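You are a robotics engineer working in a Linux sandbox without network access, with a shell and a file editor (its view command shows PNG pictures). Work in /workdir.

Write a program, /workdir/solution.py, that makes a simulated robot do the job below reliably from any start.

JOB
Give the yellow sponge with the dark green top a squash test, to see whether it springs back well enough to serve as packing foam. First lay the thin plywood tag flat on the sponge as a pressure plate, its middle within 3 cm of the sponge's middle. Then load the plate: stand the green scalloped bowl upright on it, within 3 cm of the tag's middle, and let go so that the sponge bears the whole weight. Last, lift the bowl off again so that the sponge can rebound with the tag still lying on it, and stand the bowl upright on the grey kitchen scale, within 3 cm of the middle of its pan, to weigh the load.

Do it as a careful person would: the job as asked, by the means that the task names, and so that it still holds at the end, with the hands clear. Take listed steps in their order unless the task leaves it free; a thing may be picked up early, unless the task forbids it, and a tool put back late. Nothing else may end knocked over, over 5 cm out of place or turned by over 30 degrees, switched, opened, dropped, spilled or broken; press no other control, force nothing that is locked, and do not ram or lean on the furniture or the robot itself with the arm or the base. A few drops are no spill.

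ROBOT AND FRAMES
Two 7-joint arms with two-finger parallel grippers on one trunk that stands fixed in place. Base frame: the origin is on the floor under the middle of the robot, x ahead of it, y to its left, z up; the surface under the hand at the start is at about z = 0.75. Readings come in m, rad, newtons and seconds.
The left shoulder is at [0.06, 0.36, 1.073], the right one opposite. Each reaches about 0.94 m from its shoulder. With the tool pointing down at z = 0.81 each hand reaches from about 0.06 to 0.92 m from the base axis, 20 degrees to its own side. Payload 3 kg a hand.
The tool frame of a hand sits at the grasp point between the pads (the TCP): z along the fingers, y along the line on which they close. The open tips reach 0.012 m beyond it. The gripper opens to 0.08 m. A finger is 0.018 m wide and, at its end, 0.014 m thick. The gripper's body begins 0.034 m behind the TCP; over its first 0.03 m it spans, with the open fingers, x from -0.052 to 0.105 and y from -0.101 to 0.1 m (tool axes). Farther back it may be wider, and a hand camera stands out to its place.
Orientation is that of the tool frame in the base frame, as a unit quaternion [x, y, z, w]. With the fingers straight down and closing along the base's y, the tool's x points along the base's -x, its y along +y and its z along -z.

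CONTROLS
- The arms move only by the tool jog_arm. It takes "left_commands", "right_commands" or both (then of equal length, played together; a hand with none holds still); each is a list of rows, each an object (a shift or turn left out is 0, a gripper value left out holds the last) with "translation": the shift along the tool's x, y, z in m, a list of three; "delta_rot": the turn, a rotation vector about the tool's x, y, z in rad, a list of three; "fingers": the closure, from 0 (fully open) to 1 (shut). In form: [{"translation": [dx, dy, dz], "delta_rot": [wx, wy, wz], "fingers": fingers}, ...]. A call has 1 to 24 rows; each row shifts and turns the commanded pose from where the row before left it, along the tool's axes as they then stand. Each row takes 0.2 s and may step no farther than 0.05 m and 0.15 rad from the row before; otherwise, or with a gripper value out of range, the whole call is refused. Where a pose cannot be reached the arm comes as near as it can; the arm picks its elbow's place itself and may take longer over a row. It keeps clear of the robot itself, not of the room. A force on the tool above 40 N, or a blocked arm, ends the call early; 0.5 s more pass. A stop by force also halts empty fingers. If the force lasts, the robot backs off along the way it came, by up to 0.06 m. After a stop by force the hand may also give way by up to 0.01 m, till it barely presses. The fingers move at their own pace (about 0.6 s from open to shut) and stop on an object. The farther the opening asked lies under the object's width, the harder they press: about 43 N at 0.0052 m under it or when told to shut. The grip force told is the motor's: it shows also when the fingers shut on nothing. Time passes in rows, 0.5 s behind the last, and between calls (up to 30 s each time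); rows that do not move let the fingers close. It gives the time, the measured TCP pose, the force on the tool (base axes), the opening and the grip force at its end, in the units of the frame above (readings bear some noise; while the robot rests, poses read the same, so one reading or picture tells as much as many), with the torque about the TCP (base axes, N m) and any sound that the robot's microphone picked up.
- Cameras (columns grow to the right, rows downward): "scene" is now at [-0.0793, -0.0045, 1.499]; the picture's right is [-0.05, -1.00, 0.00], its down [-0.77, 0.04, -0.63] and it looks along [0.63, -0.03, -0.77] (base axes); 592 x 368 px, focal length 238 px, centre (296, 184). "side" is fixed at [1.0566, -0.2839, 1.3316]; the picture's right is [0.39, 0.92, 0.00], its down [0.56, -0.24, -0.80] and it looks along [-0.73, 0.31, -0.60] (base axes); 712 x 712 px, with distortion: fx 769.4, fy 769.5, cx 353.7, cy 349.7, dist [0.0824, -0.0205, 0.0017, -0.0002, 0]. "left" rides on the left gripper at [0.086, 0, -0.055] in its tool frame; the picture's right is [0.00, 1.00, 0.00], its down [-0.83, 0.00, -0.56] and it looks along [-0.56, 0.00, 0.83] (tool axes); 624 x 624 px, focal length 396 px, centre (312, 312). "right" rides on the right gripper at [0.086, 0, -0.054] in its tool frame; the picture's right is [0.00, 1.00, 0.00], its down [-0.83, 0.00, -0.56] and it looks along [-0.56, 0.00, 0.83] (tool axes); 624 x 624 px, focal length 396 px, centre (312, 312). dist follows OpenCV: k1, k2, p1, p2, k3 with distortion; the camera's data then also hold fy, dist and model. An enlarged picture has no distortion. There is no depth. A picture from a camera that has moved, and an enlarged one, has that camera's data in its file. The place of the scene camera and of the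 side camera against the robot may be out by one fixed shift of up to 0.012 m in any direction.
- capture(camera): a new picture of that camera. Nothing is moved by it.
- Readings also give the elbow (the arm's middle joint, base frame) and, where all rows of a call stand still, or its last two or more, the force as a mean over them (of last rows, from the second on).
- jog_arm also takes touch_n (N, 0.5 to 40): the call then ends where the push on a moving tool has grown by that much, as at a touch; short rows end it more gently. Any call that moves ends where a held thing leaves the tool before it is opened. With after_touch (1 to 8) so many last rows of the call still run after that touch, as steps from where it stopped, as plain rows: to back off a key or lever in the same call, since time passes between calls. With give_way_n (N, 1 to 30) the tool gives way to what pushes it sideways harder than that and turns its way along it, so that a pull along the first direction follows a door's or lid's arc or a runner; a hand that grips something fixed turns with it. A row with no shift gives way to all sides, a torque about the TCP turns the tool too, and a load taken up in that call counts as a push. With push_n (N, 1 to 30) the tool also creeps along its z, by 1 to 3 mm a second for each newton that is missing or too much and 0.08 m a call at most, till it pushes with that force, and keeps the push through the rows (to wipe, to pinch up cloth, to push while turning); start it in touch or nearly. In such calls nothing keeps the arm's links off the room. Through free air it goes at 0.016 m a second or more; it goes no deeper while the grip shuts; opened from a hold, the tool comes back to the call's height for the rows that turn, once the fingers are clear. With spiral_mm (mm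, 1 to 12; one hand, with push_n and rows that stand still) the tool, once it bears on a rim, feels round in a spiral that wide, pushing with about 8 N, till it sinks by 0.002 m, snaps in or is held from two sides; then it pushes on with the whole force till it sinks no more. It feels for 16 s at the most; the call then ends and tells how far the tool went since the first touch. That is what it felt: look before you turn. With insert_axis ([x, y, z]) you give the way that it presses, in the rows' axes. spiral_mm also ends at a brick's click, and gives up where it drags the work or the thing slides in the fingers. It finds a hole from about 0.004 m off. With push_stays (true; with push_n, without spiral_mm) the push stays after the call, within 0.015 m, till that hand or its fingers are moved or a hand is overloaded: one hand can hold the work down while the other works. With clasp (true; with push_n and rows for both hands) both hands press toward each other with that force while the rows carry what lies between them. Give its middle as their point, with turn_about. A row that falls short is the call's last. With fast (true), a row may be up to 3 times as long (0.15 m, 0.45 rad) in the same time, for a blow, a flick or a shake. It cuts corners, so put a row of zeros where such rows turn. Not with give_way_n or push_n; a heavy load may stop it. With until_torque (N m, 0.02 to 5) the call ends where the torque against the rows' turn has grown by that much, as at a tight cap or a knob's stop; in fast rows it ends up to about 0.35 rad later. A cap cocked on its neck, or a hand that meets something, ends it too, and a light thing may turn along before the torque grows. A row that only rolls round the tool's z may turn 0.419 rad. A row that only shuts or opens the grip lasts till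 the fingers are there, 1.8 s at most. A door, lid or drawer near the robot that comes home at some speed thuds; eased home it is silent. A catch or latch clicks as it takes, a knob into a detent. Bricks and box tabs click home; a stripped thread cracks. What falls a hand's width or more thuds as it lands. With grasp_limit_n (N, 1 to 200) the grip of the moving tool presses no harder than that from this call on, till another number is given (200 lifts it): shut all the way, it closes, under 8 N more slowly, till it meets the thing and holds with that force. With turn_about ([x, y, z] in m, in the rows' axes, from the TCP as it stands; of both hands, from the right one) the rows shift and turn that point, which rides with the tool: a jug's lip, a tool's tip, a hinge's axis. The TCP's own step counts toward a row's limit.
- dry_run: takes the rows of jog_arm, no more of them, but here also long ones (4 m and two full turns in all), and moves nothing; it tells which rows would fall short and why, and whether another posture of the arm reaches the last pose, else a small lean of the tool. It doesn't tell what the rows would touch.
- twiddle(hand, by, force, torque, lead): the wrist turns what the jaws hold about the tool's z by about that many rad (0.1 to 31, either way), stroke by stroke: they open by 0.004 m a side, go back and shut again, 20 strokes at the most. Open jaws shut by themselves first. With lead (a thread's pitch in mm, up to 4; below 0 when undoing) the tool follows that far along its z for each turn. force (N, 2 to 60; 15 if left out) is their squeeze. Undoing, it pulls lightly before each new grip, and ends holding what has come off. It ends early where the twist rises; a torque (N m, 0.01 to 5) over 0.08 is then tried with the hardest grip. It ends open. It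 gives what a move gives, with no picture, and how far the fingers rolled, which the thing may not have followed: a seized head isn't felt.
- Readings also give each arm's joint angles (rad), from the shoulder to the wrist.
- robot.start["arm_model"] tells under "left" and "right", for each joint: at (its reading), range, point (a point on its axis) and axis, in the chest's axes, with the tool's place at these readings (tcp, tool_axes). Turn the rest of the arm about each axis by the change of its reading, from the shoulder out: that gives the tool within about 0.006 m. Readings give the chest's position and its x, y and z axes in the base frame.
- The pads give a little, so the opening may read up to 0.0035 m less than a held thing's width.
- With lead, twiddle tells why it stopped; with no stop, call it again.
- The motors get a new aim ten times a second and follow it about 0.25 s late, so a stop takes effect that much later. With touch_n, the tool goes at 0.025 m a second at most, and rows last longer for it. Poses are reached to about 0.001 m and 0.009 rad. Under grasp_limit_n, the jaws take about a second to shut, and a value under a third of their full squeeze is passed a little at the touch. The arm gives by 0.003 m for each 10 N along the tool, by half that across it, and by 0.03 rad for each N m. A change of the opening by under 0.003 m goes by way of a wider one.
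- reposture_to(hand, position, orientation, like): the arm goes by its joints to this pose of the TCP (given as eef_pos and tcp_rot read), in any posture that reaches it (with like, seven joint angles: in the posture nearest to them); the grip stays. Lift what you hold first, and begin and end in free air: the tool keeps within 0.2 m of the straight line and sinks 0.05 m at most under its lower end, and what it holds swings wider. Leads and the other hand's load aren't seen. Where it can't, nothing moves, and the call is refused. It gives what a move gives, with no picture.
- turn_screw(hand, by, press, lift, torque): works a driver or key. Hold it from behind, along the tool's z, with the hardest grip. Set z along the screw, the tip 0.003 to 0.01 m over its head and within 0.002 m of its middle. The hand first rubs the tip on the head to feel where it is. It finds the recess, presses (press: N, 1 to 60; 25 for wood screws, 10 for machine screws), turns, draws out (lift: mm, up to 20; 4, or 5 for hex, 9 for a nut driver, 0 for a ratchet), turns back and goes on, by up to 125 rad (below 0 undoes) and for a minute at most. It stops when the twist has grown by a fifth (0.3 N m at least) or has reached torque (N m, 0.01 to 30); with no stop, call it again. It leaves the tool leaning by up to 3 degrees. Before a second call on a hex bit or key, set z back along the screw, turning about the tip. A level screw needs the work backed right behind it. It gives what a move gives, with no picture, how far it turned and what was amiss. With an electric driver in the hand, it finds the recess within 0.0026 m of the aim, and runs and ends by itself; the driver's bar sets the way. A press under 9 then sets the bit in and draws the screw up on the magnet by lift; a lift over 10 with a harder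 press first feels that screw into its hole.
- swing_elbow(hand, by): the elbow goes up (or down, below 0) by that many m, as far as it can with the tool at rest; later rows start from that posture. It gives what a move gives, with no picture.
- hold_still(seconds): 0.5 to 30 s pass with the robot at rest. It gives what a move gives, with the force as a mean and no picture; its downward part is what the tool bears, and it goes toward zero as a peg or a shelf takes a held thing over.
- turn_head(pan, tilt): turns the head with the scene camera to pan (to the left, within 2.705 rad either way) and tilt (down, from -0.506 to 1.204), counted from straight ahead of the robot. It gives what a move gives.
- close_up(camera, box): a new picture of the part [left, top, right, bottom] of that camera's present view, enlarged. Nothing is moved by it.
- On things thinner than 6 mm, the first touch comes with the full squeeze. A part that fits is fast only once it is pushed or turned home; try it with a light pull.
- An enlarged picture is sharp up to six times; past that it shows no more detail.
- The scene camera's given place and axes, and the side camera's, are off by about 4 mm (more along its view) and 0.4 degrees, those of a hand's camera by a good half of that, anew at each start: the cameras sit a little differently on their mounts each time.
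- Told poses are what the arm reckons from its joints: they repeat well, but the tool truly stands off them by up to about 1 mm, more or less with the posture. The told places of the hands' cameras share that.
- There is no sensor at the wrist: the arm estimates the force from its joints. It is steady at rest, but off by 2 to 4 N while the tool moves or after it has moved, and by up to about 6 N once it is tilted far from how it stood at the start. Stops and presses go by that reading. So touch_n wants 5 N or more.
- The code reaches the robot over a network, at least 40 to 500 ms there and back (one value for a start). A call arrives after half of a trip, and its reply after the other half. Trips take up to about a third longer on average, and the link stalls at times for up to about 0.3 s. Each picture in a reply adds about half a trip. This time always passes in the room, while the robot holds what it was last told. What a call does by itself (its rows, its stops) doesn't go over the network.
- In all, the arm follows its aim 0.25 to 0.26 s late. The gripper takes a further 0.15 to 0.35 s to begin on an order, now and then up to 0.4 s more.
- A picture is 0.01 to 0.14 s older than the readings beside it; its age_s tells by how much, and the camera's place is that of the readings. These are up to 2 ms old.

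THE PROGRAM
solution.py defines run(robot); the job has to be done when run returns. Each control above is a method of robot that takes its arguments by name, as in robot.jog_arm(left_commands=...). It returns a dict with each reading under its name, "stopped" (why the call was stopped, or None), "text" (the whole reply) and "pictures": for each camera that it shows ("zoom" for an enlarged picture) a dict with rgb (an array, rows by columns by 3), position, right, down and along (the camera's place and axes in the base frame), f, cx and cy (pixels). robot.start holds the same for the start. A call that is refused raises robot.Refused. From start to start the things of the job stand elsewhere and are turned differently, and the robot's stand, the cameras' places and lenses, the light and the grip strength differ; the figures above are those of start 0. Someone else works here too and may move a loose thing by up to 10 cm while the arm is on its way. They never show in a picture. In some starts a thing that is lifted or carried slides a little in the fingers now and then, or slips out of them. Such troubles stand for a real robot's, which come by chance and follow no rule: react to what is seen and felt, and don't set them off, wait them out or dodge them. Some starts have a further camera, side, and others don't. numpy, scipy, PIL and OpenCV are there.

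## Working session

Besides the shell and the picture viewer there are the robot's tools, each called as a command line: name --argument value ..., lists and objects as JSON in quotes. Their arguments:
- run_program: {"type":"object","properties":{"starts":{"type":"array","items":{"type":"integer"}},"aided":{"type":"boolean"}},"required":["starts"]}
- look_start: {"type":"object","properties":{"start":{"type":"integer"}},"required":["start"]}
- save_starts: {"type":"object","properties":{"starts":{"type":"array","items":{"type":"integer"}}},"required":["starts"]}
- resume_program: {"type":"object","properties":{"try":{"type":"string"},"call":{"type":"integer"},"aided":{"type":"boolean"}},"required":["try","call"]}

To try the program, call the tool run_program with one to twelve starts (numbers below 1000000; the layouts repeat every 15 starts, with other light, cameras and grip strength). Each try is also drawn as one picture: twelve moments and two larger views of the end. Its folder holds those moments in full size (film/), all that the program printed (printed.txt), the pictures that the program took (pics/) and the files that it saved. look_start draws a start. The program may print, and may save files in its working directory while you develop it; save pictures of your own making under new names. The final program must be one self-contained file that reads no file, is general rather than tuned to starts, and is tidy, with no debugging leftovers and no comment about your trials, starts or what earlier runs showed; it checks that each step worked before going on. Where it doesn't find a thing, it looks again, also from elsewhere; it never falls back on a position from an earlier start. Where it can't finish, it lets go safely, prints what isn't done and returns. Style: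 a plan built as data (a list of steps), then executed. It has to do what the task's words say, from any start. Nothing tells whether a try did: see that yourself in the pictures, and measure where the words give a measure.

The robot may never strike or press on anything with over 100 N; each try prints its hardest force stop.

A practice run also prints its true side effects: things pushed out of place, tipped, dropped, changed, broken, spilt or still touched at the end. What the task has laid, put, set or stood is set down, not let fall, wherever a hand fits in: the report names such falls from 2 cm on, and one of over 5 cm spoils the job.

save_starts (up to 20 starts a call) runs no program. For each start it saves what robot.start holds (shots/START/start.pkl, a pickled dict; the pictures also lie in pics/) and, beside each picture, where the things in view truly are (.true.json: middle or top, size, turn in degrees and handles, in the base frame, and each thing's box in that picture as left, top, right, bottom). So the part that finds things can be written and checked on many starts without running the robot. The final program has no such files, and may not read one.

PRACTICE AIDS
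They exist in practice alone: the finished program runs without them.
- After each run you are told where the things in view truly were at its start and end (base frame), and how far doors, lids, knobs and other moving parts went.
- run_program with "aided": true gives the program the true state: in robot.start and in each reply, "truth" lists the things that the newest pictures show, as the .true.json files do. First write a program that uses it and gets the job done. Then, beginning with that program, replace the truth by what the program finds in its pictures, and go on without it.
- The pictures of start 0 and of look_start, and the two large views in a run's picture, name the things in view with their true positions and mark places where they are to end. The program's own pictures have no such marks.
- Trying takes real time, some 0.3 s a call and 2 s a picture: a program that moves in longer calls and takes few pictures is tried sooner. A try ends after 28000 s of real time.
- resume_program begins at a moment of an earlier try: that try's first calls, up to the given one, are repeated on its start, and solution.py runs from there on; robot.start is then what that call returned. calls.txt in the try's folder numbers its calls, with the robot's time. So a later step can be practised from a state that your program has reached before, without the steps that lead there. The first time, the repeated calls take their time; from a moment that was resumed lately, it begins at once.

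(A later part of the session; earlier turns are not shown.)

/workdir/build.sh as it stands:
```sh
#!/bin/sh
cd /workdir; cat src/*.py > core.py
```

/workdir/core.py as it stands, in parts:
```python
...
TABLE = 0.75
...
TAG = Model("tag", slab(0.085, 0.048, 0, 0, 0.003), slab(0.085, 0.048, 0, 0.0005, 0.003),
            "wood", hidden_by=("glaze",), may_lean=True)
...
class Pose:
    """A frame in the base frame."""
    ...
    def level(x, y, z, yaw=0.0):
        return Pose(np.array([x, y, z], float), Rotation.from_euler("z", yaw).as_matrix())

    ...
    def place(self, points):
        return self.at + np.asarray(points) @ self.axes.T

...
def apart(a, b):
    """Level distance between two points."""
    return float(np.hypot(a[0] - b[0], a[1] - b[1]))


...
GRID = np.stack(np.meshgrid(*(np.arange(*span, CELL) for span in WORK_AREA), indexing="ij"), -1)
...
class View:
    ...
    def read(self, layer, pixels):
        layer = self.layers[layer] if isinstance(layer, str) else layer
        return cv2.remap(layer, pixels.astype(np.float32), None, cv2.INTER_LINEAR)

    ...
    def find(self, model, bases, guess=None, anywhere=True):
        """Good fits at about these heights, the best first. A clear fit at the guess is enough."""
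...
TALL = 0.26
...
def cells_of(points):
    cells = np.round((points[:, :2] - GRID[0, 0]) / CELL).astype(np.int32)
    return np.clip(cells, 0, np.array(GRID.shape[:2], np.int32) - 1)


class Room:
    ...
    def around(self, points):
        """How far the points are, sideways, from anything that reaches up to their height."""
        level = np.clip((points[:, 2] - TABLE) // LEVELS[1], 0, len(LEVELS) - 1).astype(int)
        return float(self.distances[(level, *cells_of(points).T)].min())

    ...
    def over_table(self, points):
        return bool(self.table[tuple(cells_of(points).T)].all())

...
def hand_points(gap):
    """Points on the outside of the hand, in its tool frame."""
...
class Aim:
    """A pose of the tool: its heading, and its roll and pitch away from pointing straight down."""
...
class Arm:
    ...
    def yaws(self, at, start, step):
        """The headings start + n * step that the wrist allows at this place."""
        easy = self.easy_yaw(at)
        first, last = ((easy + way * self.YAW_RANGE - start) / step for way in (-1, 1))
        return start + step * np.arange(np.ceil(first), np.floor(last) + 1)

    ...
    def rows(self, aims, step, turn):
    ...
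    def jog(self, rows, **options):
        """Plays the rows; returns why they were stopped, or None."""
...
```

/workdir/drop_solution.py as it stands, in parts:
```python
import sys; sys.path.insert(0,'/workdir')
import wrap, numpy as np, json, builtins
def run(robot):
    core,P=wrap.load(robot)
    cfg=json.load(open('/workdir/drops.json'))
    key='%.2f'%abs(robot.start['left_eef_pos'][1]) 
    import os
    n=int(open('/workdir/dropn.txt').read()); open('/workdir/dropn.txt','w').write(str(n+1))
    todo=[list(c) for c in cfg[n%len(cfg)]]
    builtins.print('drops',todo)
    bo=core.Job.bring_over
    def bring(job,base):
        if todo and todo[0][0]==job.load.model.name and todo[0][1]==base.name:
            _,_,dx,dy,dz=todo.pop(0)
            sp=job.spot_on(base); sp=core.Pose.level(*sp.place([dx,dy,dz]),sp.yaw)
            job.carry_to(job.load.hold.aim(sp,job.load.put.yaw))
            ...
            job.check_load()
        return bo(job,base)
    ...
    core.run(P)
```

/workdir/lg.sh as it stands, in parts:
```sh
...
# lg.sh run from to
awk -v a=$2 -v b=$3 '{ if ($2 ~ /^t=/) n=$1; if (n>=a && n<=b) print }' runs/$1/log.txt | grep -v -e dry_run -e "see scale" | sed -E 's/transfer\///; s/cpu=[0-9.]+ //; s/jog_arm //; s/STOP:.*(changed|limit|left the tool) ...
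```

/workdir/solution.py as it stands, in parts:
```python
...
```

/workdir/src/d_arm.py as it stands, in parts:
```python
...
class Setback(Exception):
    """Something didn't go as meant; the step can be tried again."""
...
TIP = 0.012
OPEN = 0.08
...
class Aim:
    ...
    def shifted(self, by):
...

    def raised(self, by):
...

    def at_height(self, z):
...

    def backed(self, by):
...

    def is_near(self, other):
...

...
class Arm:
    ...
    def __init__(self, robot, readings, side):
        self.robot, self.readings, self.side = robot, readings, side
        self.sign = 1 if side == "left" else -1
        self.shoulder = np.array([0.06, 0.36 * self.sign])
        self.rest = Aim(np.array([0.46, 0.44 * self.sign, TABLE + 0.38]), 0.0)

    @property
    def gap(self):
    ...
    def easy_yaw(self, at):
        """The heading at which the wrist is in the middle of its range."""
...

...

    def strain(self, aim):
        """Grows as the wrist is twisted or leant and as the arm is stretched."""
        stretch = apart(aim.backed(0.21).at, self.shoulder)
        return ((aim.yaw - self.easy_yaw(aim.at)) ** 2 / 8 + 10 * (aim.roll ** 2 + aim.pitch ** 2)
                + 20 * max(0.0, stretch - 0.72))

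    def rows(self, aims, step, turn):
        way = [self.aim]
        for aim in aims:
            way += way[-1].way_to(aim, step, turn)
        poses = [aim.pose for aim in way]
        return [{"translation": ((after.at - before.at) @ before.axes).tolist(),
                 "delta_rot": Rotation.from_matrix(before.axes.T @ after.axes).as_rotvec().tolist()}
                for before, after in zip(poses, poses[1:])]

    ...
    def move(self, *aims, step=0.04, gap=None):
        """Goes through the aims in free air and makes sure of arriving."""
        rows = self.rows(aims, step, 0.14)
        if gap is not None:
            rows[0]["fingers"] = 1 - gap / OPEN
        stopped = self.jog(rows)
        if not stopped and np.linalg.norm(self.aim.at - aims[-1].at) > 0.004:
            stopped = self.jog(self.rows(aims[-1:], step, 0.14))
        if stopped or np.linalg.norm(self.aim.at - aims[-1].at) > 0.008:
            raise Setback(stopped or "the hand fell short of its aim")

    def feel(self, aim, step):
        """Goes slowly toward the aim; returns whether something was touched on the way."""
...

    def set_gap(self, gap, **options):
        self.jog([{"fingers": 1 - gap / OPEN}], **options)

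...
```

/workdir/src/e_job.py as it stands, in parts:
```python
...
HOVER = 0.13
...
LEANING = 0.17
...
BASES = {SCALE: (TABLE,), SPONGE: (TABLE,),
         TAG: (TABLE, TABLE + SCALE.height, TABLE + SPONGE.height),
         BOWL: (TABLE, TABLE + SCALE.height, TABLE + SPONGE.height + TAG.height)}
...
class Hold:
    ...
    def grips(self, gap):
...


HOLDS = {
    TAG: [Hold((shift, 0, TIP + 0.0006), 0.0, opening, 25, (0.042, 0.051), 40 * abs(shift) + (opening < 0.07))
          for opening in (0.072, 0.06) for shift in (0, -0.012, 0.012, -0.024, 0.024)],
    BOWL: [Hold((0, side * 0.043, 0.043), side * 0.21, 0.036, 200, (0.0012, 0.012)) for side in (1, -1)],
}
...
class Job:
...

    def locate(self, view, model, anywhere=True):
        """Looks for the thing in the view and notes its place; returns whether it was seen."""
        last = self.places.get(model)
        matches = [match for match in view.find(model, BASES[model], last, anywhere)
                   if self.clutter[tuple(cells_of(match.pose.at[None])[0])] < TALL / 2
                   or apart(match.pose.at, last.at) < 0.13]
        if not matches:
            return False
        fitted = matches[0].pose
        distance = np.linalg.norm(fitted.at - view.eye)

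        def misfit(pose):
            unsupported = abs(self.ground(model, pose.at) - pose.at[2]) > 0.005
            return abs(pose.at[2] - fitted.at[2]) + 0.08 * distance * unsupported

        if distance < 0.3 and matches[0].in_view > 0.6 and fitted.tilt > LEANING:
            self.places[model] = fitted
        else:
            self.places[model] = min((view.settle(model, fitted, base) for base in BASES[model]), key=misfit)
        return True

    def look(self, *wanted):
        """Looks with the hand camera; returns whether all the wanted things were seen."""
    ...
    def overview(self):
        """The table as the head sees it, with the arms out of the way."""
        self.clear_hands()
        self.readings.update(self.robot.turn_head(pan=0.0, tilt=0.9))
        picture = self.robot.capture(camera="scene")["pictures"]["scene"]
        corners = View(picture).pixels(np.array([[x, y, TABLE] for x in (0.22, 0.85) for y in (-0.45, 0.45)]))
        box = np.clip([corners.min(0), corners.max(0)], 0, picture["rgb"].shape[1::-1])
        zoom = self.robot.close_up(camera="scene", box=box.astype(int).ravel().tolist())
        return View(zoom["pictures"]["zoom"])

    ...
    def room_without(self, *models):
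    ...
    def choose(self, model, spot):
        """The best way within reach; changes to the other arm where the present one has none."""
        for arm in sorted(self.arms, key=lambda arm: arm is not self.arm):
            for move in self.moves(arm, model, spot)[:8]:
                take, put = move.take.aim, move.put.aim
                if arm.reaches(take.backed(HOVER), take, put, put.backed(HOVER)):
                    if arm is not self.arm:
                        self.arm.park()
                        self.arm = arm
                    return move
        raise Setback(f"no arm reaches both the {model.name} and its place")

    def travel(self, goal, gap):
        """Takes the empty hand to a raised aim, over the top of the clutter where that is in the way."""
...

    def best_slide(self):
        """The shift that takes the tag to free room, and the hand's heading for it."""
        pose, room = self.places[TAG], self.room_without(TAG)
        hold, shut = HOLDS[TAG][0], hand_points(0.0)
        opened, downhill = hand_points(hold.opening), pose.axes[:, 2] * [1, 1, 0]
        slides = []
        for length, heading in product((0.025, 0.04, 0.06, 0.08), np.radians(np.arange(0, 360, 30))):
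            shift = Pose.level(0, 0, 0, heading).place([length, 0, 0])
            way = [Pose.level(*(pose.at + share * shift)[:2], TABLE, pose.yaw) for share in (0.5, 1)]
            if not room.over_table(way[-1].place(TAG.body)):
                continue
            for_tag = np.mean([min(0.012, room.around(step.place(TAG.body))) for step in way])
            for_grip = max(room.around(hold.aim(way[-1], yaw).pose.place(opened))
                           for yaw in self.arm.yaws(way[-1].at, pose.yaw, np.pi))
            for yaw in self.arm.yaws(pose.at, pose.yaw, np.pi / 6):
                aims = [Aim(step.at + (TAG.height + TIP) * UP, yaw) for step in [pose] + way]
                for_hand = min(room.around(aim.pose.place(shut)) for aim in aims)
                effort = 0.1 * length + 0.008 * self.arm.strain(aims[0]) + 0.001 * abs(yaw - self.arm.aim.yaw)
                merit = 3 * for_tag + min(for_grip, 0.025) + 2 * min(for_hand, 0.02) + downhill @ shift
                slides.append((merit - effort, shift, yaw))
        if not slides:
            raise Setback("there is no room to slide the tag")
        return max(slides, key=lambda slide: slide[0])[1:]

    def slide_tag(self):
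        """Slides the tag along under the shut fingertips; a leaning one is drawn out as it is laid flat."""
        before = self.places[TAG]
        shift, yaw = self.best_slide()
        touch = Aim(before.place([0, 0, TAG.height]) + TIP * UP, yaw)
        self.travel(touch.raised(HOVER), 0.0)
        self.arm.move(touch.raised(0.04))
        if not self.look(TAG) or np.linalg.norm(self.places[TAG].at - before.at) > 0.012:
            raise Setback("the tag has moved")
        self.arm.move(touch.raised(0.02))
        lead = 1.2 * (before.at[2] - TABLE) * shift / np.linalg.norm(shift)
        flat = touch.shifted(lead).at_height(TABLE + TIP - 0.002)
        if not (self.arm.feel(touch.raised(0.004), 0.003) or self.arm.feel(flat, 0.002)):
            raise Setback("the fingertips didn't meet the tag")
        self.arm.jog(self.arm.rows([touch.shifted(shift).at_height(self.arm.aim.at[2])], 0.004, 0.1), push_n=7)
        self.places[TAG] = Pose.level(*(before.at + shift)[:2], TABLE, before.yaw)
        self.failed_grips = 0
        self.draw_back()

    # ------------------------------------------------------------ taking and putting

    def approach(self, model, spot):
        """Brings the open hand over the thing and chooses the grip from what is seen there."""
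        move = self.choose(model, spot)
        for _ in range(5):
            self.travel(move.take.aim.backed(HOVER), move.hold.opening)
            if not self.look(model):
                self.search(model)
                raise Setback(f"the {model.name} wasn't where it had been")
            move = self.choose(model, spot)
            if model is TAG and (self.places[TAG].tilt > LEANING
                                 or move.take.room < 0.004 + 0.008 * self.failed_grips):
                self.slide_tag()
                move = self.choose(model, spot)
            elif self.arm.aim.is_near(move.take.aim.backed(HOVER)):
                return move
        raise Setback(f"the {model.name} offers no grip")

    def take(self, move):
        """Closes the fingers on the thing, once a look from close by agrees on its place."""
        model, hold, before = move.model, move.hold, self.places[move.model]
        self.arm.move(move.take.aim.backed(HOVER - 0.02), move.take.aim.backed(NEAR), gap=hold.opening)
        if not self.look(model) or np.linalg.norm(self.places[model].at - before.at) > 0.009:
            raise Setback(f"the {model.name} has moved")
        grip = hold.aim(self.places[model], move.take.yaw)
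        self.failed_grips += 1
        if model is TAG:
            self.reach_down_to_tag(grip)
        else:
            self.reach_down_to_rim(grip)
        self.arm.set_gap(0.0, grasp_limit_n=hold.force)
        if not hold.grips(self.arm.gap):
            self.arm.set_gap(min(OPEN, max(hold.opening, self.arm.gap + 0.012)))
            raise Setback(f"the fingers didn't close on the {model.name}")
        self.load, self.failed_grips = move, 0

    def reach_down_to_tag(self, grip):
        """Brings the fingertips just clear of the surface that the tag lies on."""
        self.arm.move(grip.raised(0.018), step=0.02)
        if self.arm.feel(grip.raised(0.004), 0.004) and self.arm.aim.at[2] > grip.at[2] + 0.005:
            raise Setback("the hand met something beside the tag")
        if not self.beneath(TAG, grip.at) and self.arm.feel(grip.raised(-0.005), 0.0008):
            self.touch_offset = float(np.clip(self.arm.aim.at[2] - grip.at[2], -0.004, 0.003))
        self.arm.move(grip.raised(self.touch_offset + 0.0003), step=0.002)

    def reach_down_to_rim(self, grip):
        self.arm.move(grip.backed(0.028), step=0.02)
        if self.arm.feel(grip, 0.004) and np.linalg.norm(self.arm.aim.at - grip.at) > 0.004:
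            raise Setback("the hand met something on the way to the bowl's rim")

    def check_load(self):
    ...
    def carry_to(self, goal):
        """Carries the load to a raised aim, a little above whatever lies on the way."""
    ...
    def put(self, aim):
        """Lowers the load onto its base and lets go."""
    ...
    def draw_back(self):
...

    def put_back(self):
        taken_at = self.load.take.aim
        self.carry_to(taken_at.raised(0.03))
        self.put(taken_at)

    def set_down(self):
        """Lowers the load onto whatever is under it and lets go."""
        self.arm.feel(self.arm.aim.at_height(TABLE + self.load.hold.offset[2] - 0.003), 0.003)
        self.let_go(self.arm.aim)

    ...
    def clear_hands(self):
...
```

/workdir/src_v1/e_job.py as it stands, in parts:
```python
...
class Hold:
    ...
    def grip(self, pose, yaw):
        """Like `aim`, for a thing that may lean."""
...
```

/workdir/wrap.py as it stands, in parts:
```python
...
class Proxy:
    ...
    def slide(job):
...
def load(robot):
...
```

```bash
cd /workdir && awk '/bowl slipped/{f=1} f' runs/012_start6/log.txt | grep -v -e "see sc" -e dry_run | sed -E 's/transfer\///; s/cpu=[0-9.]+ //; s/jog_arm //; s/STOP:.*(changed|limit|left the tool).*/STOP \1/; s/ +/ /g; s/([^0-9])0\.([0-9])/\1.\2/g; s/Fz=[-0-9.]+//; s/gap=//' | head -52 | grep -v capture | cut -c1-200
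```

```text
## setback: the bowl slipped out of the fingers
 71 t= 115.4 recover/draw_back/move l[.3628, -.1347, .949] yaw=-45 .0000  | tag [.356, -.144, .784] 127.0 0 |bowl [.415, -.081, .78] -118.0 21 |onge [.369, -.128, .766] 
 choose (0, .043, .043) .036 take -45 put -45 room .020 putroom .134
 73 t= 118.3 approach/travel/move l[.4508, -.0482, .9209] yaw=-45 .0360  | tag [.356, -.144, .784] 127.0 0 |bowl [.415, -.081, .78] -118.0 21 |onge [.369, -.128, .766] 
 see sponge True [.3708, -.13, .75] yaw 132 tilt 0 err 2.7
 see bowl True [.4111, -.0879, .7565] yaw 7 tilt 19 err 8.0
 choose (0, -.043, .043) .036 take -60 put -60 room .145 putroom .094
 76 t= 121.2 approach/travel/move l[.3961, -.0869, .9398] yaw=-59 .0360  | tag [.356, -.144, .784] 127.0 0 |bowl [.415, -.081, .78] -118.0 21 |onge [.369, -.128, .766] 
 see sponge True [.37, -.131, .75] yaw 132 tilt 0 err 3.2
 see bowl True [.4108, -.0921, .7551] yaw 6 tilt 22 err 11.9 BIG
 choose (0, -.043, .043) .036 take -60 put -60 room .143 putroom .094
 79 t= 124.1 take/move l[.392, -.0928, .8588] yaw=-59 .0360  | tag [.356, -.144, .784] 127.0 0 |bowl [.415, -.081, .78] -118.0 21 |onge [.369, -.128, .766] 
 see sponge True [.3704, -.1301, .75] yaw 132 tilt 0 err 2.5
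 see bowl True [.4099, -.0909, .7545] yaw 7 tilt 22 err 11.2 BIG
 81 t= 126.3 take/reach_down_to_rim/move l[.3919, -.097, .8384] yaw=-59 .0360  | tag [.356, -.144, .784] 127.0 0 |bowl [.415, -.081, .78] -118.0 21 |onge [.369, -.128, .766] 
 82 t= 128.8 take/reach_down_to_rim/feel l[.3867, -.1005, .8103] yaw=-59 .0360  | tag [.356, -.144, .784] 127.0 0 |bowl [.415, -.081, .78] -118.0 21 |onge [.369, -.128, .766] 
 83 t= 130.4 take/set_gap l[.3868, -.1005, .8107] yaw=-59 .0053  | tag [.354, -.146, .784] 127.0 0 |bowl [.417, -.084, .78] -124.0 21 |onge [.367, -.129, .766] 
 84 t= 131.8 bring_over/carry_to/carry/move l[.3866, -.1001, .8484] yaw=-59 .0059  | tag [.354, -.146, .784] 127.0 0 |bowl [.417, -.084, .815] -125.0 19 |onge [.367, -.129, .766] 
 85 t= 133.6 bring_over/carry_to/carry/move l[.3379, -.1485, .8685] yaw=-60 .0053  | tag [.354, -.146, .784] 127.0 0 |bowl [.376, -.126, .848] -126.0 2 |onge [.367, -.129, .766] 
 see sponge True [.3675, -.1318, .75] yaw 132 tilt 0 err 2.9
 see tag True [.3564, -.1492, .782] yaw 127 tilt 0 err 4.0
 87 t= 136.1 bring_over/carry_to/carry/move l[.3187, -.1698, .9283] yaw=-60 .0053  | tag [.354, -.146, .784] 127.0 0 |bowl [.357, -.147, .908] -126.0 2 |onge [.367, -.129, .766] 
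 see sponge True [.367, -.1318, .75] yaw 132 tilt 0 err 2.8
 see tag True [.3561, -.1493, .782] yaw 127 tilt 0 err 3.9
## setback: the tag has left the middle of the sponge
 89 t= 138.7 recover/put_back/carry_to/carry/move l[.3875, -.1015, .9284] yaw=-59 .0053  | tag [.354, -.146, .784] 127.0 0 |bowl [.418, -.087, .893] -126.0 22 |onge [.367, -.129, .766] 
 90 t= 140.5 recover/put_back/carry_to/carry/move l[.3878, -.1002, .8405] yaw=-59 .0053  | tag [.354, -.146, .784] 127.0 0 |bowl [.418, -.085, .805] -126.0 22 |onge [.367, -.129, .766] 
 91 t= 141.7 recover/put_back/put/carry/move l[.3876, -.1002, .836] yaw=-59 .0053  | tag [.354, -.146, .784] 127.0 0 |bowl [.418, -.085, .801] -126.0 22 |onge [.367, -.129, .766] 
 92 t= 144.1 recover/put_back/put/lower_bowl/feel l[.3879, -.1008, .8172] yaw=-59 .0053  | tag [.354, -.146, .784] 127.0 0 |bowl [.418, -.086, .782] -126.0 22 |onge [.367, -.129, .766] 
 93 t= 145.9 recover/put_back/put/lower_bowl/feel l[.3878, -.1011, .8147] yaw=-59 .0053  | tag [.354, -.146, .784] 127.0 0 |bowl [.418, -.086, .78] -126.0 21 |onge [.367, -.129, .766] STOP changed
 94 t= 147.6 recover/put_back/put/lower_bowl/feel l[.3877, -.1011, .8144] yaw=-59 .0053  | tag [.354, -.146, .784] 127.0 0 |bowl [.418, -.086, .78] -126.0 21 |onge [.367, -.129, .766] STOP changed
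 95 t= 149.2 recover/put_back/put/let_go/set_gap l[.3877, -.1012, .8144] yaw=-59 .0322  | tag [.354, -.146, .784] 127.0 0 |bowl [.417, -.086, .779] -126.0 19 |onge [.366, -.129, .766] 
 96 t= 151.6 recover/put_back/put/let_go/draw_back/move l[.4017, -.0798, .9476] yaw=-59 .0322  | tag [.354, -.146, .784] 127.0 0 |bowl [.417, -.086, .779] -126.0 19 |onge [.366, -.129, .766] 
 choose (.024, 0, .0126) .06 take -53 put -138 room .002 putroom .047
 98 t= 154.3 approach/travel/move l[.371, -.168, .9249] yaw=-53 .0601  | tag [.354, -.146, .784] 127.0 0 |bowl [.417, -.086, .779] -126.0 19 |onge [.366, -.129, .766] 
 see sponge True [.3671, -.1328, .75] yaw 132 tilt 0 err 4.0
 see tag True [.3556, -.1498, .782] yaw 128 tilt 0 err 4.1
 see bowl True [.4121, -.0961, .7551] yaw -58 tilt 21 err 11.2 BIG
 choose (.024, 0, .0126) .072 take -52 put -138 room -.013 putroom .044
## slide
101 t= 159.4 approach/slide_tag/travel/move l[.3554, -.1505, .9273] yaw=-142 .0000  | tag [.354, -.146, .784] 127.0 0 |bowl [.417, -.086, .779] -126.0 19 |onge [.366, -.129, .766] 
102 t= 160.9 approach/slide_tag/move l[.3557, -.1496, .8369] yaw=-142 .0000  | tag [.354, -.146, .784] 127.0 0 |bowl [.417, -.086, .779] -126.0 19 |onge [.366, -.129, .766] 
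 see tag True [.3508, -.1497, .782] yaw 128 tilt 0 err 4.9
 see bowl True [.4199, -.083, .75] yaw -57 tilt 0 err 4.2
104 t= 162.9 approach/slide_tag/move l[.3558, -.1498, .8176] yaw=-142 .0000  | tag [.354, -.146, .784] 127.0 0 |bowl [.417, -.086, .779] -126.0 19 |onge [.366, -.129, .766] 
```

```bash
cd /workdir && python3 - <<'E'
s=open('src/d_arm.py').read()
old=s[s.index('    def strain'):s.index('    def rows')]
new='''    def strain(self, aim):
        """Grows as the wrist twists, leans or nears the other arm, and where the arm fell short before."""
        stretch = apart(aim.backed(0.21).at, self.shoulder)
        to_other = apart(aim.backed(0.3).at, self.shoulder * [1, -1])
        return ((aim.yaw - self.easy_yaw(aim.at)) ** 2 / 8 + 10 * (aim.roll ** 2 + aim.pitch ** 2)
                + 20 * max(0.0, stretch - 0.72) + 40 * max(0.0, 0.3 - to_other)
                + 5 * sum(aim.is_near(other) for other in self.unreached))

'''
s=s.replace(old,new)
s=s.replace('''TABLE + 0.38]), 0.0)
''','''TABLE + 0.38]), 0.0)
        self.unreached = []
''')
s=s.replace('''            raise Setback(stopped or "the hand fell short of its aim")
''','''            raise Setback(stopped or "the hand fell short of its aim")
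''').replace('''        if stopped or np.linalg.norm(self.aim.at - aims[-1].at) > 0.008:
            raise Setback(stopped or "the hand fell short of its aim")
''','''        if stopped:
            raise Setback(stopped)
        if np.linalg.norm(self.aim.at - aims[-1].at) > 0.008 or not self.aim.is_near(aims[-1]):
            self.unreached.append(aims[-1])
            raise Setback("the hand fell short of its aim")
''')
s=s.replace('''    def set_gap(self''','''    def land(self, aim):
        """Like `feel`, onto a hard surface at about the aim's height."""
        return self.feel(aim.raised(0.003), 0.003) or self.feel(aim.raised(-0.005), 0.0005)

    def set_gap(self''')
open('src/d_arm.py','w').write(s)

s=open('src/e_job.py').read()
s=s.replace('''        matches = [match for match in view.find(model, BASES[model], last, anywhere)
                   if self.clutter[tuple(cells_of(match.pose.at[None])[0])] < TALL / 2
                   or apart(match.pose.at, last.at) < 0.13]
''','''        matches = [match for match in view.find(model, BASES[model], last, anywhere)
                   if last is None or apart(match.pose.at, last.at) < (0.13 if self.cluttered(match.pose) else 0.35)]
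''')
s=s.replace('''    def locate(self''','''    def cluttered(self, pose):
        return self.clutter[tuple(cells_of(pose.at[None])[0])] > TALL / 2

    def locate(self''')
s=s.replace('''        raise Setback(f"no arm reaches both''','''        self.clear_hands()
        raise Setback(f"no arm reaches both''')
s=s.replace('''        flat = touch.shifted(lead).at_height(TABLE + TIP - 0.002)
        if not (self.arm.feel(touch.raised(0.004), 0.003) or self.arm.feel(flat, 0.002)):
''','''        flat = touch.shifted(lead).at_height(TABLE + TAG.height + TIP)
        if not (self.arm.feel(touch.raised(0.004), 0.003) or self.arm.land(flat)):
''')
s=s.replace('''            if model is TAG and (self.places[TAG].tilt > LEANING
                                 or move.take.room < 0.004 + 0.008 * self.failed_grips):
''','''            if model is TAG and self.tag_is_caught(move):
''')
s=s.replace('''    def best_slide(self):''','''    def tag_is_caught(self, move):
        """Whether the tag leans, or lies on the table with too little room for the hand."""
        pose = self.places[TAG]
        cramped = move.take.room < 0.004 + 0.008 * self.failed_grips
        return pose.tilt > LEANING or cramped and pose.at[2] < TABLE + 0.005

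    def best_slide(self):''')
old=s[s.index('    def reach_down_to_tag'):s.index('    def reach_down_to_rim')]
new='''    def reach_down_to_tag(self, grip):
        """Brings the fingertips just clear of the surface that the tag lies on."""
        self.arm.move(grip.raised(0.018), step=0.02)
        on_table = self.places[TAG].at[2] < TABLE + 0.005
        if self.arm.land(grip) if on_table else self.arm.feel(grip.raised(0.004), 0.004):
            height = self.arm.aim.at[2] - grip.at[2]
            if height > 0.004:
                raise Setback("the hand met something beside the tag")
            self.touch_offset = height
        spare = 0.0003 if on_table else max(0.0, 0.0012 - 0.0006 * self.failed_grips)
        self.arm.move(grip.raised(self.touch_offset + spare), step=0.002)

'''
s=s.replace(old,new)
s=s.replace('''        self.failed_grips += 1
        if model is TAG:
            self.reach_down_to_tag(grip)
        else:
            self.reach_down_to_rim(grip)
        self.arm.set_gap(0.0, grasp_limit_n=hold.force)
        if not hold.grips(self.arm.gap):
            self.arm.set_gap(min(OPEN, max(hold.opening, self.arm.gap + 0.012)))
            raise Setback(f"the fingers didn't close on the {model.name}")
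''','''        if self.reach_down_to_tag(grip) if model is TAG else self.reach_down_to_rim(grip):
            self.arm.set_gap(0.0, grasp_limit_n=hold.force)
        if not hold.grips(self.arm.gap):
            self.failed_grips += 1
            self.arm.set_gap(min(OPEN, max(hold.opening, self.arm.gap + 0.012)))
            raise Setback(f"the fingers didn't get hold of the {model.name}")
''')
s=s.replace('''that the tag lies on."""''','''that the tag lies on; returns whether they got there."""''')
s=s.replace('''                raise Setback("the hand met something beside the tag")
''','''                return False
''').replace('''spare), step=0.002)
''','''spare), step=0.002)
        return True
''')
s=s.replace('''        self.arm.move(grip.backed(0.028), step=0.02)
        if self.arm.feel(grip, 0.004) and np.linalg.norm(self.arm.aim.at - grip.at) > 0.004:
            raise Setback("the hand met something on the way to the bowl's rim")
''','''        """Brings the fingers astride the bowl's rim; returns whether they got there."""
        self.arm.move(grip.backed(0.028), step=0.02)
        return not self.arm.feel(grip, 0.004) or np.linalg.norm(self.arm.aim.at - grip.at) < 0.004
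''')
old=s[s.index('    def put_back'):s.index('    def set_down')]
new='''    def set_aside(self):
        """Puts the load down on a free part of the table, near where it was taken."""
        model, hold, taken = self.load.model, self.load.hold, self.load.take
        room, hand = self.room_without(model), hand_points(hold.opening)

        def merit(spot):
            aim = hold.aim(spot, taken.yaw)
            free = min(room.around(spot.place(model.body * [1, 1, 0])), room.around(aim.pose.place(hand)) + 0.03)
            return min(free, 0.06) - 0.1 * apart(aim.at, taken.aim.at) - 0.01 * self.arm.strain(aim)

        spots = [Pose.level(*at, TABLE, taken.yaw) for at in GRID[::6, ::6].reshape(-1, 2)
                 if apart(at, taken.aim.at) < 0.25]
        spot = max((spot for spot in spots if room.over_table(spot.place(1.5 * model.body))), key=merit)
        self.carry_to(hold.aim(spot, taken.yaw).raised(0.03))
        self.put(hold.aim(spot, taken.yaw))

'''
s=s.replace(old,new).replace('put_back','set_aside')
open('src/e_job.py','w').write(s)
E
./build.sh; python3 -c "import core"; echo 0 > dropn.txt
cat > drops.json <<'E'
[[["tag","sponge",0.0,0,0.056]],
 [["tag","sponge",0.05,0.0,0.05],["tag","sponge",0.0,0.045,0.05]]]
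E
cp drop_solution.py solution.py
```

```text
(no output)
```

run_program --starts '[8,4]' --aided true

```text
start 8: the program ran to its end; ended at 101 s after 81 calls; force stops 0; side effects: none; picture: runs/013_start8/film.png
truly, at the start (base frame, m): plywood gift tag middle [0.502, -0.053, 0.751], turned 90.0 degrees; sponge middle [0.298, -0.229, 0.766]; green scalloped bowl middle [0.574, 0.123, 0.775], turned -121.0 degrees; kitchen scale pan top [0.568, -0.2, 0.768], turned -90.0 degrees; measuring jug middle [0.6, -0.44, 0.822], turned -70.0 degrees; kitchen scale tare button middle [0.464, -0.255, 0.769], slid to -0.0 (shut 0.0, open 0.002); kitchen scale middle [0.55, -0.2, 0.759], turned -90.0 degrees; pink bead strand middle [0.523, 0.282, 0.759]; glue remover spray trigger middle [0.293, -0.38, 0.93], turned to -0.0 degrees (shut 0.0, open 20.0); green bead strand middle [0.696, -0.233, 0.758]; green bead strand middle [0.707, -0.249, 0.756]; beaded wire bangle middle [0.38, 0.19, 0.753], turned 90.0 degrees; glue remover spray middle [0.32, -0.365, 0.862], turned 30.0 degrees; toggles drawer middle [0.339, -0.499, 0.884], slid to 0.0 (shut 0.0, open 0.11); peach bead strand middle [0.706, -0.152, 0.759]; gold heart bead middle [0.705, -0.039, 0.756], turned -100.0 degrees
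truly, at the end (base frame, m): plywood gift tag middle [0.294, -0.229, 0.784], turned 84.0 degrees; sponge middle [0.297, -0.229, 0.766]; green scalloped bowl middle [0.568, -0.199, 0.793], turned 162.0 degrees; kitchen scale pan top [0.568, -0.2, 0.768], turned -90.0 degrees; glue remover spray trigger middle [0.293, -0.38, 0.93], turned to -0.0 degrees (shut 0.0, open 20.0); toggles drawer middle [0.339, -0.499, 0.884], slid to 0.0 (shut 0.0, open 0.11); steel hoops drawer middle [0.339, -0.606, 0.884], slid to 0.0 (shut 0.0, open 0.11); wood beads drawer middle [0.339, -0.499, 0.828], slid to 0.0 (shut 0.0, open 0.11); glue remover spray middle [0.32, -0.365, 0.862], turned 30.0 degrees; measuring jug middle [0.6, -0.44, 0.822], turned -70.0 degrees; jewellery box lid middle [0.355, 0.36, 0.806], turned to -0.0 degrees (shut 0.0, open 100.0); brass wire drawer middle [0.339, -0.606, 0.828], slid to 0.0 (shut 0.0, open 0.11); blue bead strand middle [0.531, 0.427, 0.76]; repairs drawer middle [0.339, -0.499, 0.772], slid to 0.0 (shut 0.0, open 0.11); walnut jewellery box middle [0.355, 0.36, 0.775], turned 90.0 degrees; ink pad middle [0.475, 0.545, 0.758], turned 90.0 degrees
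truly, parts that move: kitchen scale tare button slides from 0 (shut) to 2 (open) mm: -0 at the start, -0 to -0 on the way, -0 at the end; glue remover spray trigger turns from 0 (shut) to 20 (open) degrees: -0 at the start, -0 to -0 on the way, -0 at the end; toggles drawer slides from 0 (shut) to 110 (open) mm: 0 at the start, 0 to 0 on the way, 0 at the end; jewellery box lid turns from 0 (shut) to 100 (open) degrees: -0 at the start, -0 to -0 on the way, -0 at the end; cleaner lid turns from 0 (shut) to 102 (open) degrees: -0 at the start, -0 to -0 on the way, -0 at the end; wood beads drawer slides from 0 (shut) to 110 (open) mm: 0 at the start, 0 to 0 on the way, 0 at the end; repairs drawer slides from 0 (shut) to 110 (open) mm: 0 at the start, 0 to 0 on the way, 0 at the end; star charms drawer slides from 0 (shut) to 110 (open) mm: 0 at the start, 0 to 0 on the way, 0 at the end
drops [['tag', 'sponge', 0.0, 0, 0.056]]
t=29 setback: the tag slipped out of the fingers

start 4: the program ran to its end; ended at 168 s after 132 calls; force stops 0; side effects: none; picture: runs/013_start4/film.png
truly, at the start (base frame, m): plywood gift tag middle [0.468, -0.002, 0.751], turned 90.0 degrees; sponge middle [0.333, -0.056, 0.766]; green scalloped bowl middle [0.601, 0.213, 0.775], turned 102.0 degrees; kitchen scale pan top [0.568, -0.15, 0.768], turned -90.0 degrees; green bead strand middle [0.696, -0.182, 0.758]; green bead strand middle [0.707, -0.199, 0.756]; kitchen scale middle [0.55, -0.15, 0.759], turned -90.0 degrees; measuring jug middle [0.6, -0.39, 0.822], turned -70.0 degrees; peach bead strand middle [0.706, -0.102, 0.759]; peach bead strand middle [0.708, -0.091, 0.757]; peach bead strand middle [0.713, -0.085, 0.757]; peach bead strand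 middle [0.722, -0.08, 0.757]; kitchen scale tare button middle [0.464, -0.205, 0.769], slid to -0.0 (shut 0.0, open 0.002); tweezer arm middle [0.793, -0.091, 0.78], turned to -0.0 degrees (shut 0.0, open 8.0); jelly heart bead middle [0.761, -0.1, 0.756], turned 132.0 degrees; jelly heart bead middle [0.761, -0.093, 0.756], turned -161.0 degrees
truly, at the end (base frame, m): plywood gift tag middle [0.302, -0.077, 0.784], turned 114.0 degrees; sponge middle [0.302, -0.077, 0.766]; green scalloped bowl middle [0.571, -0.152, 0.793], turned 50.0 degrees; kitchen scale pan top [0.568, -0.15, 0.768], turned -90.0 degrees; toggles drawer middle [0.339, -0.449, 0.884], slid to 0.0 (shut 0.0, open 0.11); glue remover spray trigger middle [0.294, -0.33, 0.93], turned to -0.0 degrees (shut 0.0, open 20.0); steel hoops drawer middle [0.339, -0.556, 0.884], slid to 0.0 (shut 0.0, open 0.11); wood beads drawer middle [0.339, -0.449, 0.828], slid to 0.0 (shut 0.0, open 0.11); jewellery box lid middle [0.355, 0.41, 0.806], turned to -0.0 degrees (shut 0.0, open 100.0); brass wire drawer middle [0.339, -0.556, 0.828], slid to 0.0 (shut 0.0, open 0.11); measuring jug middle [0.6, -0.39, 0.822], turned -70.0 degrees; glue remover spray middle [0.32, -0.315, 0.862], turned 30.0 degrees; findings chest middle [0.335, -0.61, 0.837], turned 90.0 degrees; blue bead strand middle [0.531, 0.477, 0.76]; repairs drawer middle [0.339, -0.449, 0.772], slid to 0.0 (shut 0.0, open 0.11); walnut jewellery box middle [0.355, 0.41, 0.775], turned 90.0 degrees
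truly, parts that move: kitchen scale tare button slides from 0 (shut) to 2 (open) mm: -0 at the start, -0 to -0 on the way, -0 at the end; tweezer arm turns from 0 (shut) to 8 (open) degrees: -0 at the start, -0 to -0 on the way, -0 at the end; toggles drawer slides from 0 (shut) to 110 (open) mm: 0 at the start, 0 to 0 on the way, 0 at the end; glue remover spray trigger turns from 0 (shut) to 20 (open) degrees: -0 at the start, -0 to -0 on the way, -0 at the end; wood beads drawer slides from 0 (shut) to 110 (open) mm: 0 at the start, 0 to 0 on the way, 0 at the end; jewellery box lid turns from 0 (shut) to 100 (open) degrees: -0 at the start, -0 to -0 on the way, -0 at the end; repairs drawer slides from 0 (shut) to 110 (open) mm: 0 at the start, 0 to 0 on the way, 0 at the end; brass wire drawer slides from 0 (shut) to 110 (open) mm: 0 at the start, 0 to 0 on the way, 0 at the end
drops [['tag', 'sponge', 0.05, 0.0, 0.05], ['tag', 'sponge', 0.0, 0.045, 0.05]]
t=14 setback: the tag has moved
t=18 slide
t=58 setback: the tag slipped out of the fingers
t=60 slide
t=94 setback: the tag slipped out of the fingers
```

```bash
cd /workdir && awk '/tag slipped/{c++} c==1' runs/013_start4/log.txt | grep -v -e "see sc" -e dry_run -e capture | sed -E 's/transfer\///; s/cpu=[0-9.]+ //; s/jog_arm //; s/STOP:.*(changed|limit|left the tool).*/STOP \1/; s/ +/ /g; s/([^0-9])0\.([0-9])/\1.\2/g; s/\|bowl[^|]*//; s/gap=//' | head -19 | cut -c1-180
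```

```text
## setback: the tag slipped out of the fingers
 42 t= 58.7 recover/draw_back/move l[.316, -.0087, .9148] yaw=-66 .0000 Fz=-.7 | tag [.314, -.005, .778] 111.0 38 |onge [.333, -.056, .766] 
 choose (-.024, 0, .0126) .072 take -66 put -66 room .017 putroom .166
 44 t= 60.2 approach/travel/move l[.307, .0124, .893] yaw=-66 .0720 Fz=-.9 | tag [.314, -.005, .778] 111.0 38 |onge [.333, -.056, .766] 
 see sponge True [.333, -.0548, .75] yaw 114 tilt 0 err 1.2
 see tag True [.3172, -.0096, .7733] yaw -69 tilt 36 err 5.6
 choose (-.024, 0, .0126) .072 take -69 put -66 room .013 putroom .166
## slide
 47 t= 61.9 approach/slide_tag/travel/move l[.3164, -.0077, .9174] yaw=-69 .0442 Fz=-1.1 | tag [.314, -.005, .778] 111.0 38 |onge [.333, -.056, .766] 
 48 t= 63.1 approach/slide_tag/move l[.3156, -.0083, .8274] yaw=-69 .0109 Fz=.5 | tag [.314, -.005, .778] 111.0 38 |onge [.333, -.056, .766] 
 see tag True [.3167, -.0104, .7727] yaw -69 tilt 37 err 6.0
 50 t= 64.1 approach/slide_tag/move l[.3172, -.0078, .8082] yaw=-69 .0000 Fz=-.2 | tag [.314, -.005, .778] 111.0 38 |onge [.333, -.056, .766] 
 51 t= 65.9 approach/slide_tag/feel l[.3166, -.0081, .7923] yaw=-69 .0000 Fz=4.4 | tag [.313, -.003, .774] 112.0 18 |onge [.333, -.055, .767] 
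 52 t= 68.0 approach/slide_tag/land/feel l[.3167, .0039, .7813] yaw=-69 .0000 Fz=.4 | tag [.316, .016, .762] 99.0 14 |onge [.324, -.059, .766] STOP changed
 53 t= 72.3 approach/slide_tag l[.3172, .069, .7654] yaw=-69 .0000 Fz=8.0 | tag [.315, .073, .751] 101.0 0 |onge [.302, -.077, .766] 
 54 t= 74.4 approach/slide_tag/draw_back/move l[.3155, .0707, .9124] yaw=-69 .0000 Fz=-.5 | tag [.315, .073, .751] 101.0 0 |onge [.302, -.077, .766] 
 choose (0, 0, .0126) .072 take -69 put -66 room .064 putroom .141
 56 t= 75.9 approach/travel/move l[.3171, .0705, .8917] yaw=-69 .0717 Fz=-.1 | tag [.315, .073, .751] 101.0 0 |onge [.302, -.077, .766] 
 see tag True [.3165, .0719, .75] yaw -79 tilt 0 err 1.9
```

```bash
cd /workdir && python3 - <<'E'
s=open('src/e_job.py').read()
old=s[s.index('    def best_slide(self):'):s.index('    # ------------------------------------------------------------ taking and putting')]
new='''    def best_slide(self, spot):
        """The shift that takes the tag to free room, and the hand's heading for a touch at this spot."""
        pose, room = self.places[TAG], self.room_without(TAG)
        hold, shut = HOLDS[TAG][0], hand_points(0.0)
        opened, downhill = hand_points(hold.opening), pose.axes[:, 2] * [1, 1, 0]
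        slides = []
        for length, heading in product((0.025, 0.04, 0.06, 0.08), np.radians(np.arange(0, 360, 30))):
            shift = Pose.level(0, 0, 0, heading).place([length, 0, 0])
            way = [Pose.level(*(pose.at + share * shift)[:2], TABLE, pose.yaw) for share in (0.5, 1)]
            if not room.over_table(way[-1].place(TAG.body)):
                continue
            for_tag = np.mean([min(0.012, room.around(step.place(TAG.body))) for step in way])
            for_grip = max(room.around(hold.aim(way[-1], yaw).pose.place(opened))
                           for yaw in self.arm.yaws(way[-1].at, pose.yaw, np.pi))
            for yaw in self.arm.yaws(spot, pose.yaw, np.pi / 6):
                aims = [Aim(spot + share * shift, yaw).at_height(TABLE + TAG.height + TIP) for share in (0, 0.5, 1)]
                for_hand = min(room.around(aim.pose.place(shut)) for aim in aims)
                effort = 0.1 * length + 0.008 * self.arm.strain(aims[0]) + 0.001 * abs(yaw - self.arm.aim.yaw)
                merit = 3 * for_tag + min(for_grip, 0.025) + 2 * min(for_hand, 0.02) + downhill @ shift
                slides.append((merit - effort, shift, yaw))
        if not slides:
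            raise Setback("there is no room to slide the tag")
        return max(slides, key=lambda slide: slide[0])[1:]

    def slide_tag(self):
        """Slides the tag under the shut fingertips: by its middle, or by its low edge where it leans."""
        before = self.places[TAG]
        corners = before.place(TAG.face)
        spot = 0.1 * before.at + 0.9 * corners[corners[:, 2] < corners[:, 2].min() + 0.007].mean(0)
        shift, yaw = self.best_slide(spot)
        touch = Aim(spot, yaw).at_height(TABLE + TAG.height + TIP)
        self.travel(touch.raised(HOVER), 0.0)
        self.arm.move(touch.raised(0.055))
        if not self.look(TAG) or np.linalg.norm(self.places[TAG].at - before.at) > 0.012:
            raise Setback("the tag has moved")
        self.arm.move(touch.raised(0.02 + before.at[2] - TABLE))
        if not self.arm.land(touch):
            raise Setback("the fingertips didn't meet the tag")
        self.arm.jog(self.arm.rows([self.arm.aim.shifted(shift)], 0.004, 0.1), push_n=7)
        self.places[TAG] = Pose.level(*(before.at + shift)[:2], TABLE, before.yaw)
        self.failed_grips = 0
        self.draw_back()

'''
s=s.replace(old,new)
open('src/e_job.py','w').write(s)
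E
./build.sh; python3 -c "import core"; echo 0 > dropn.txt
cat > drops.json <<'E'
[[["tag","sponge",0.05,0.0,0.05],["tag","sponge",0.0,0.038,0.03],["tag","sponge",-0.06,0.01,0.04]],
 [["tag","sponge",0.0,-0.04,0.02],["tag","sponge",0.045,0.03,0.05],["tag","sponge",0.0,0.045,0.02]]]
E
cp drop_solution.py solution.py
```

```text
(no output)
```

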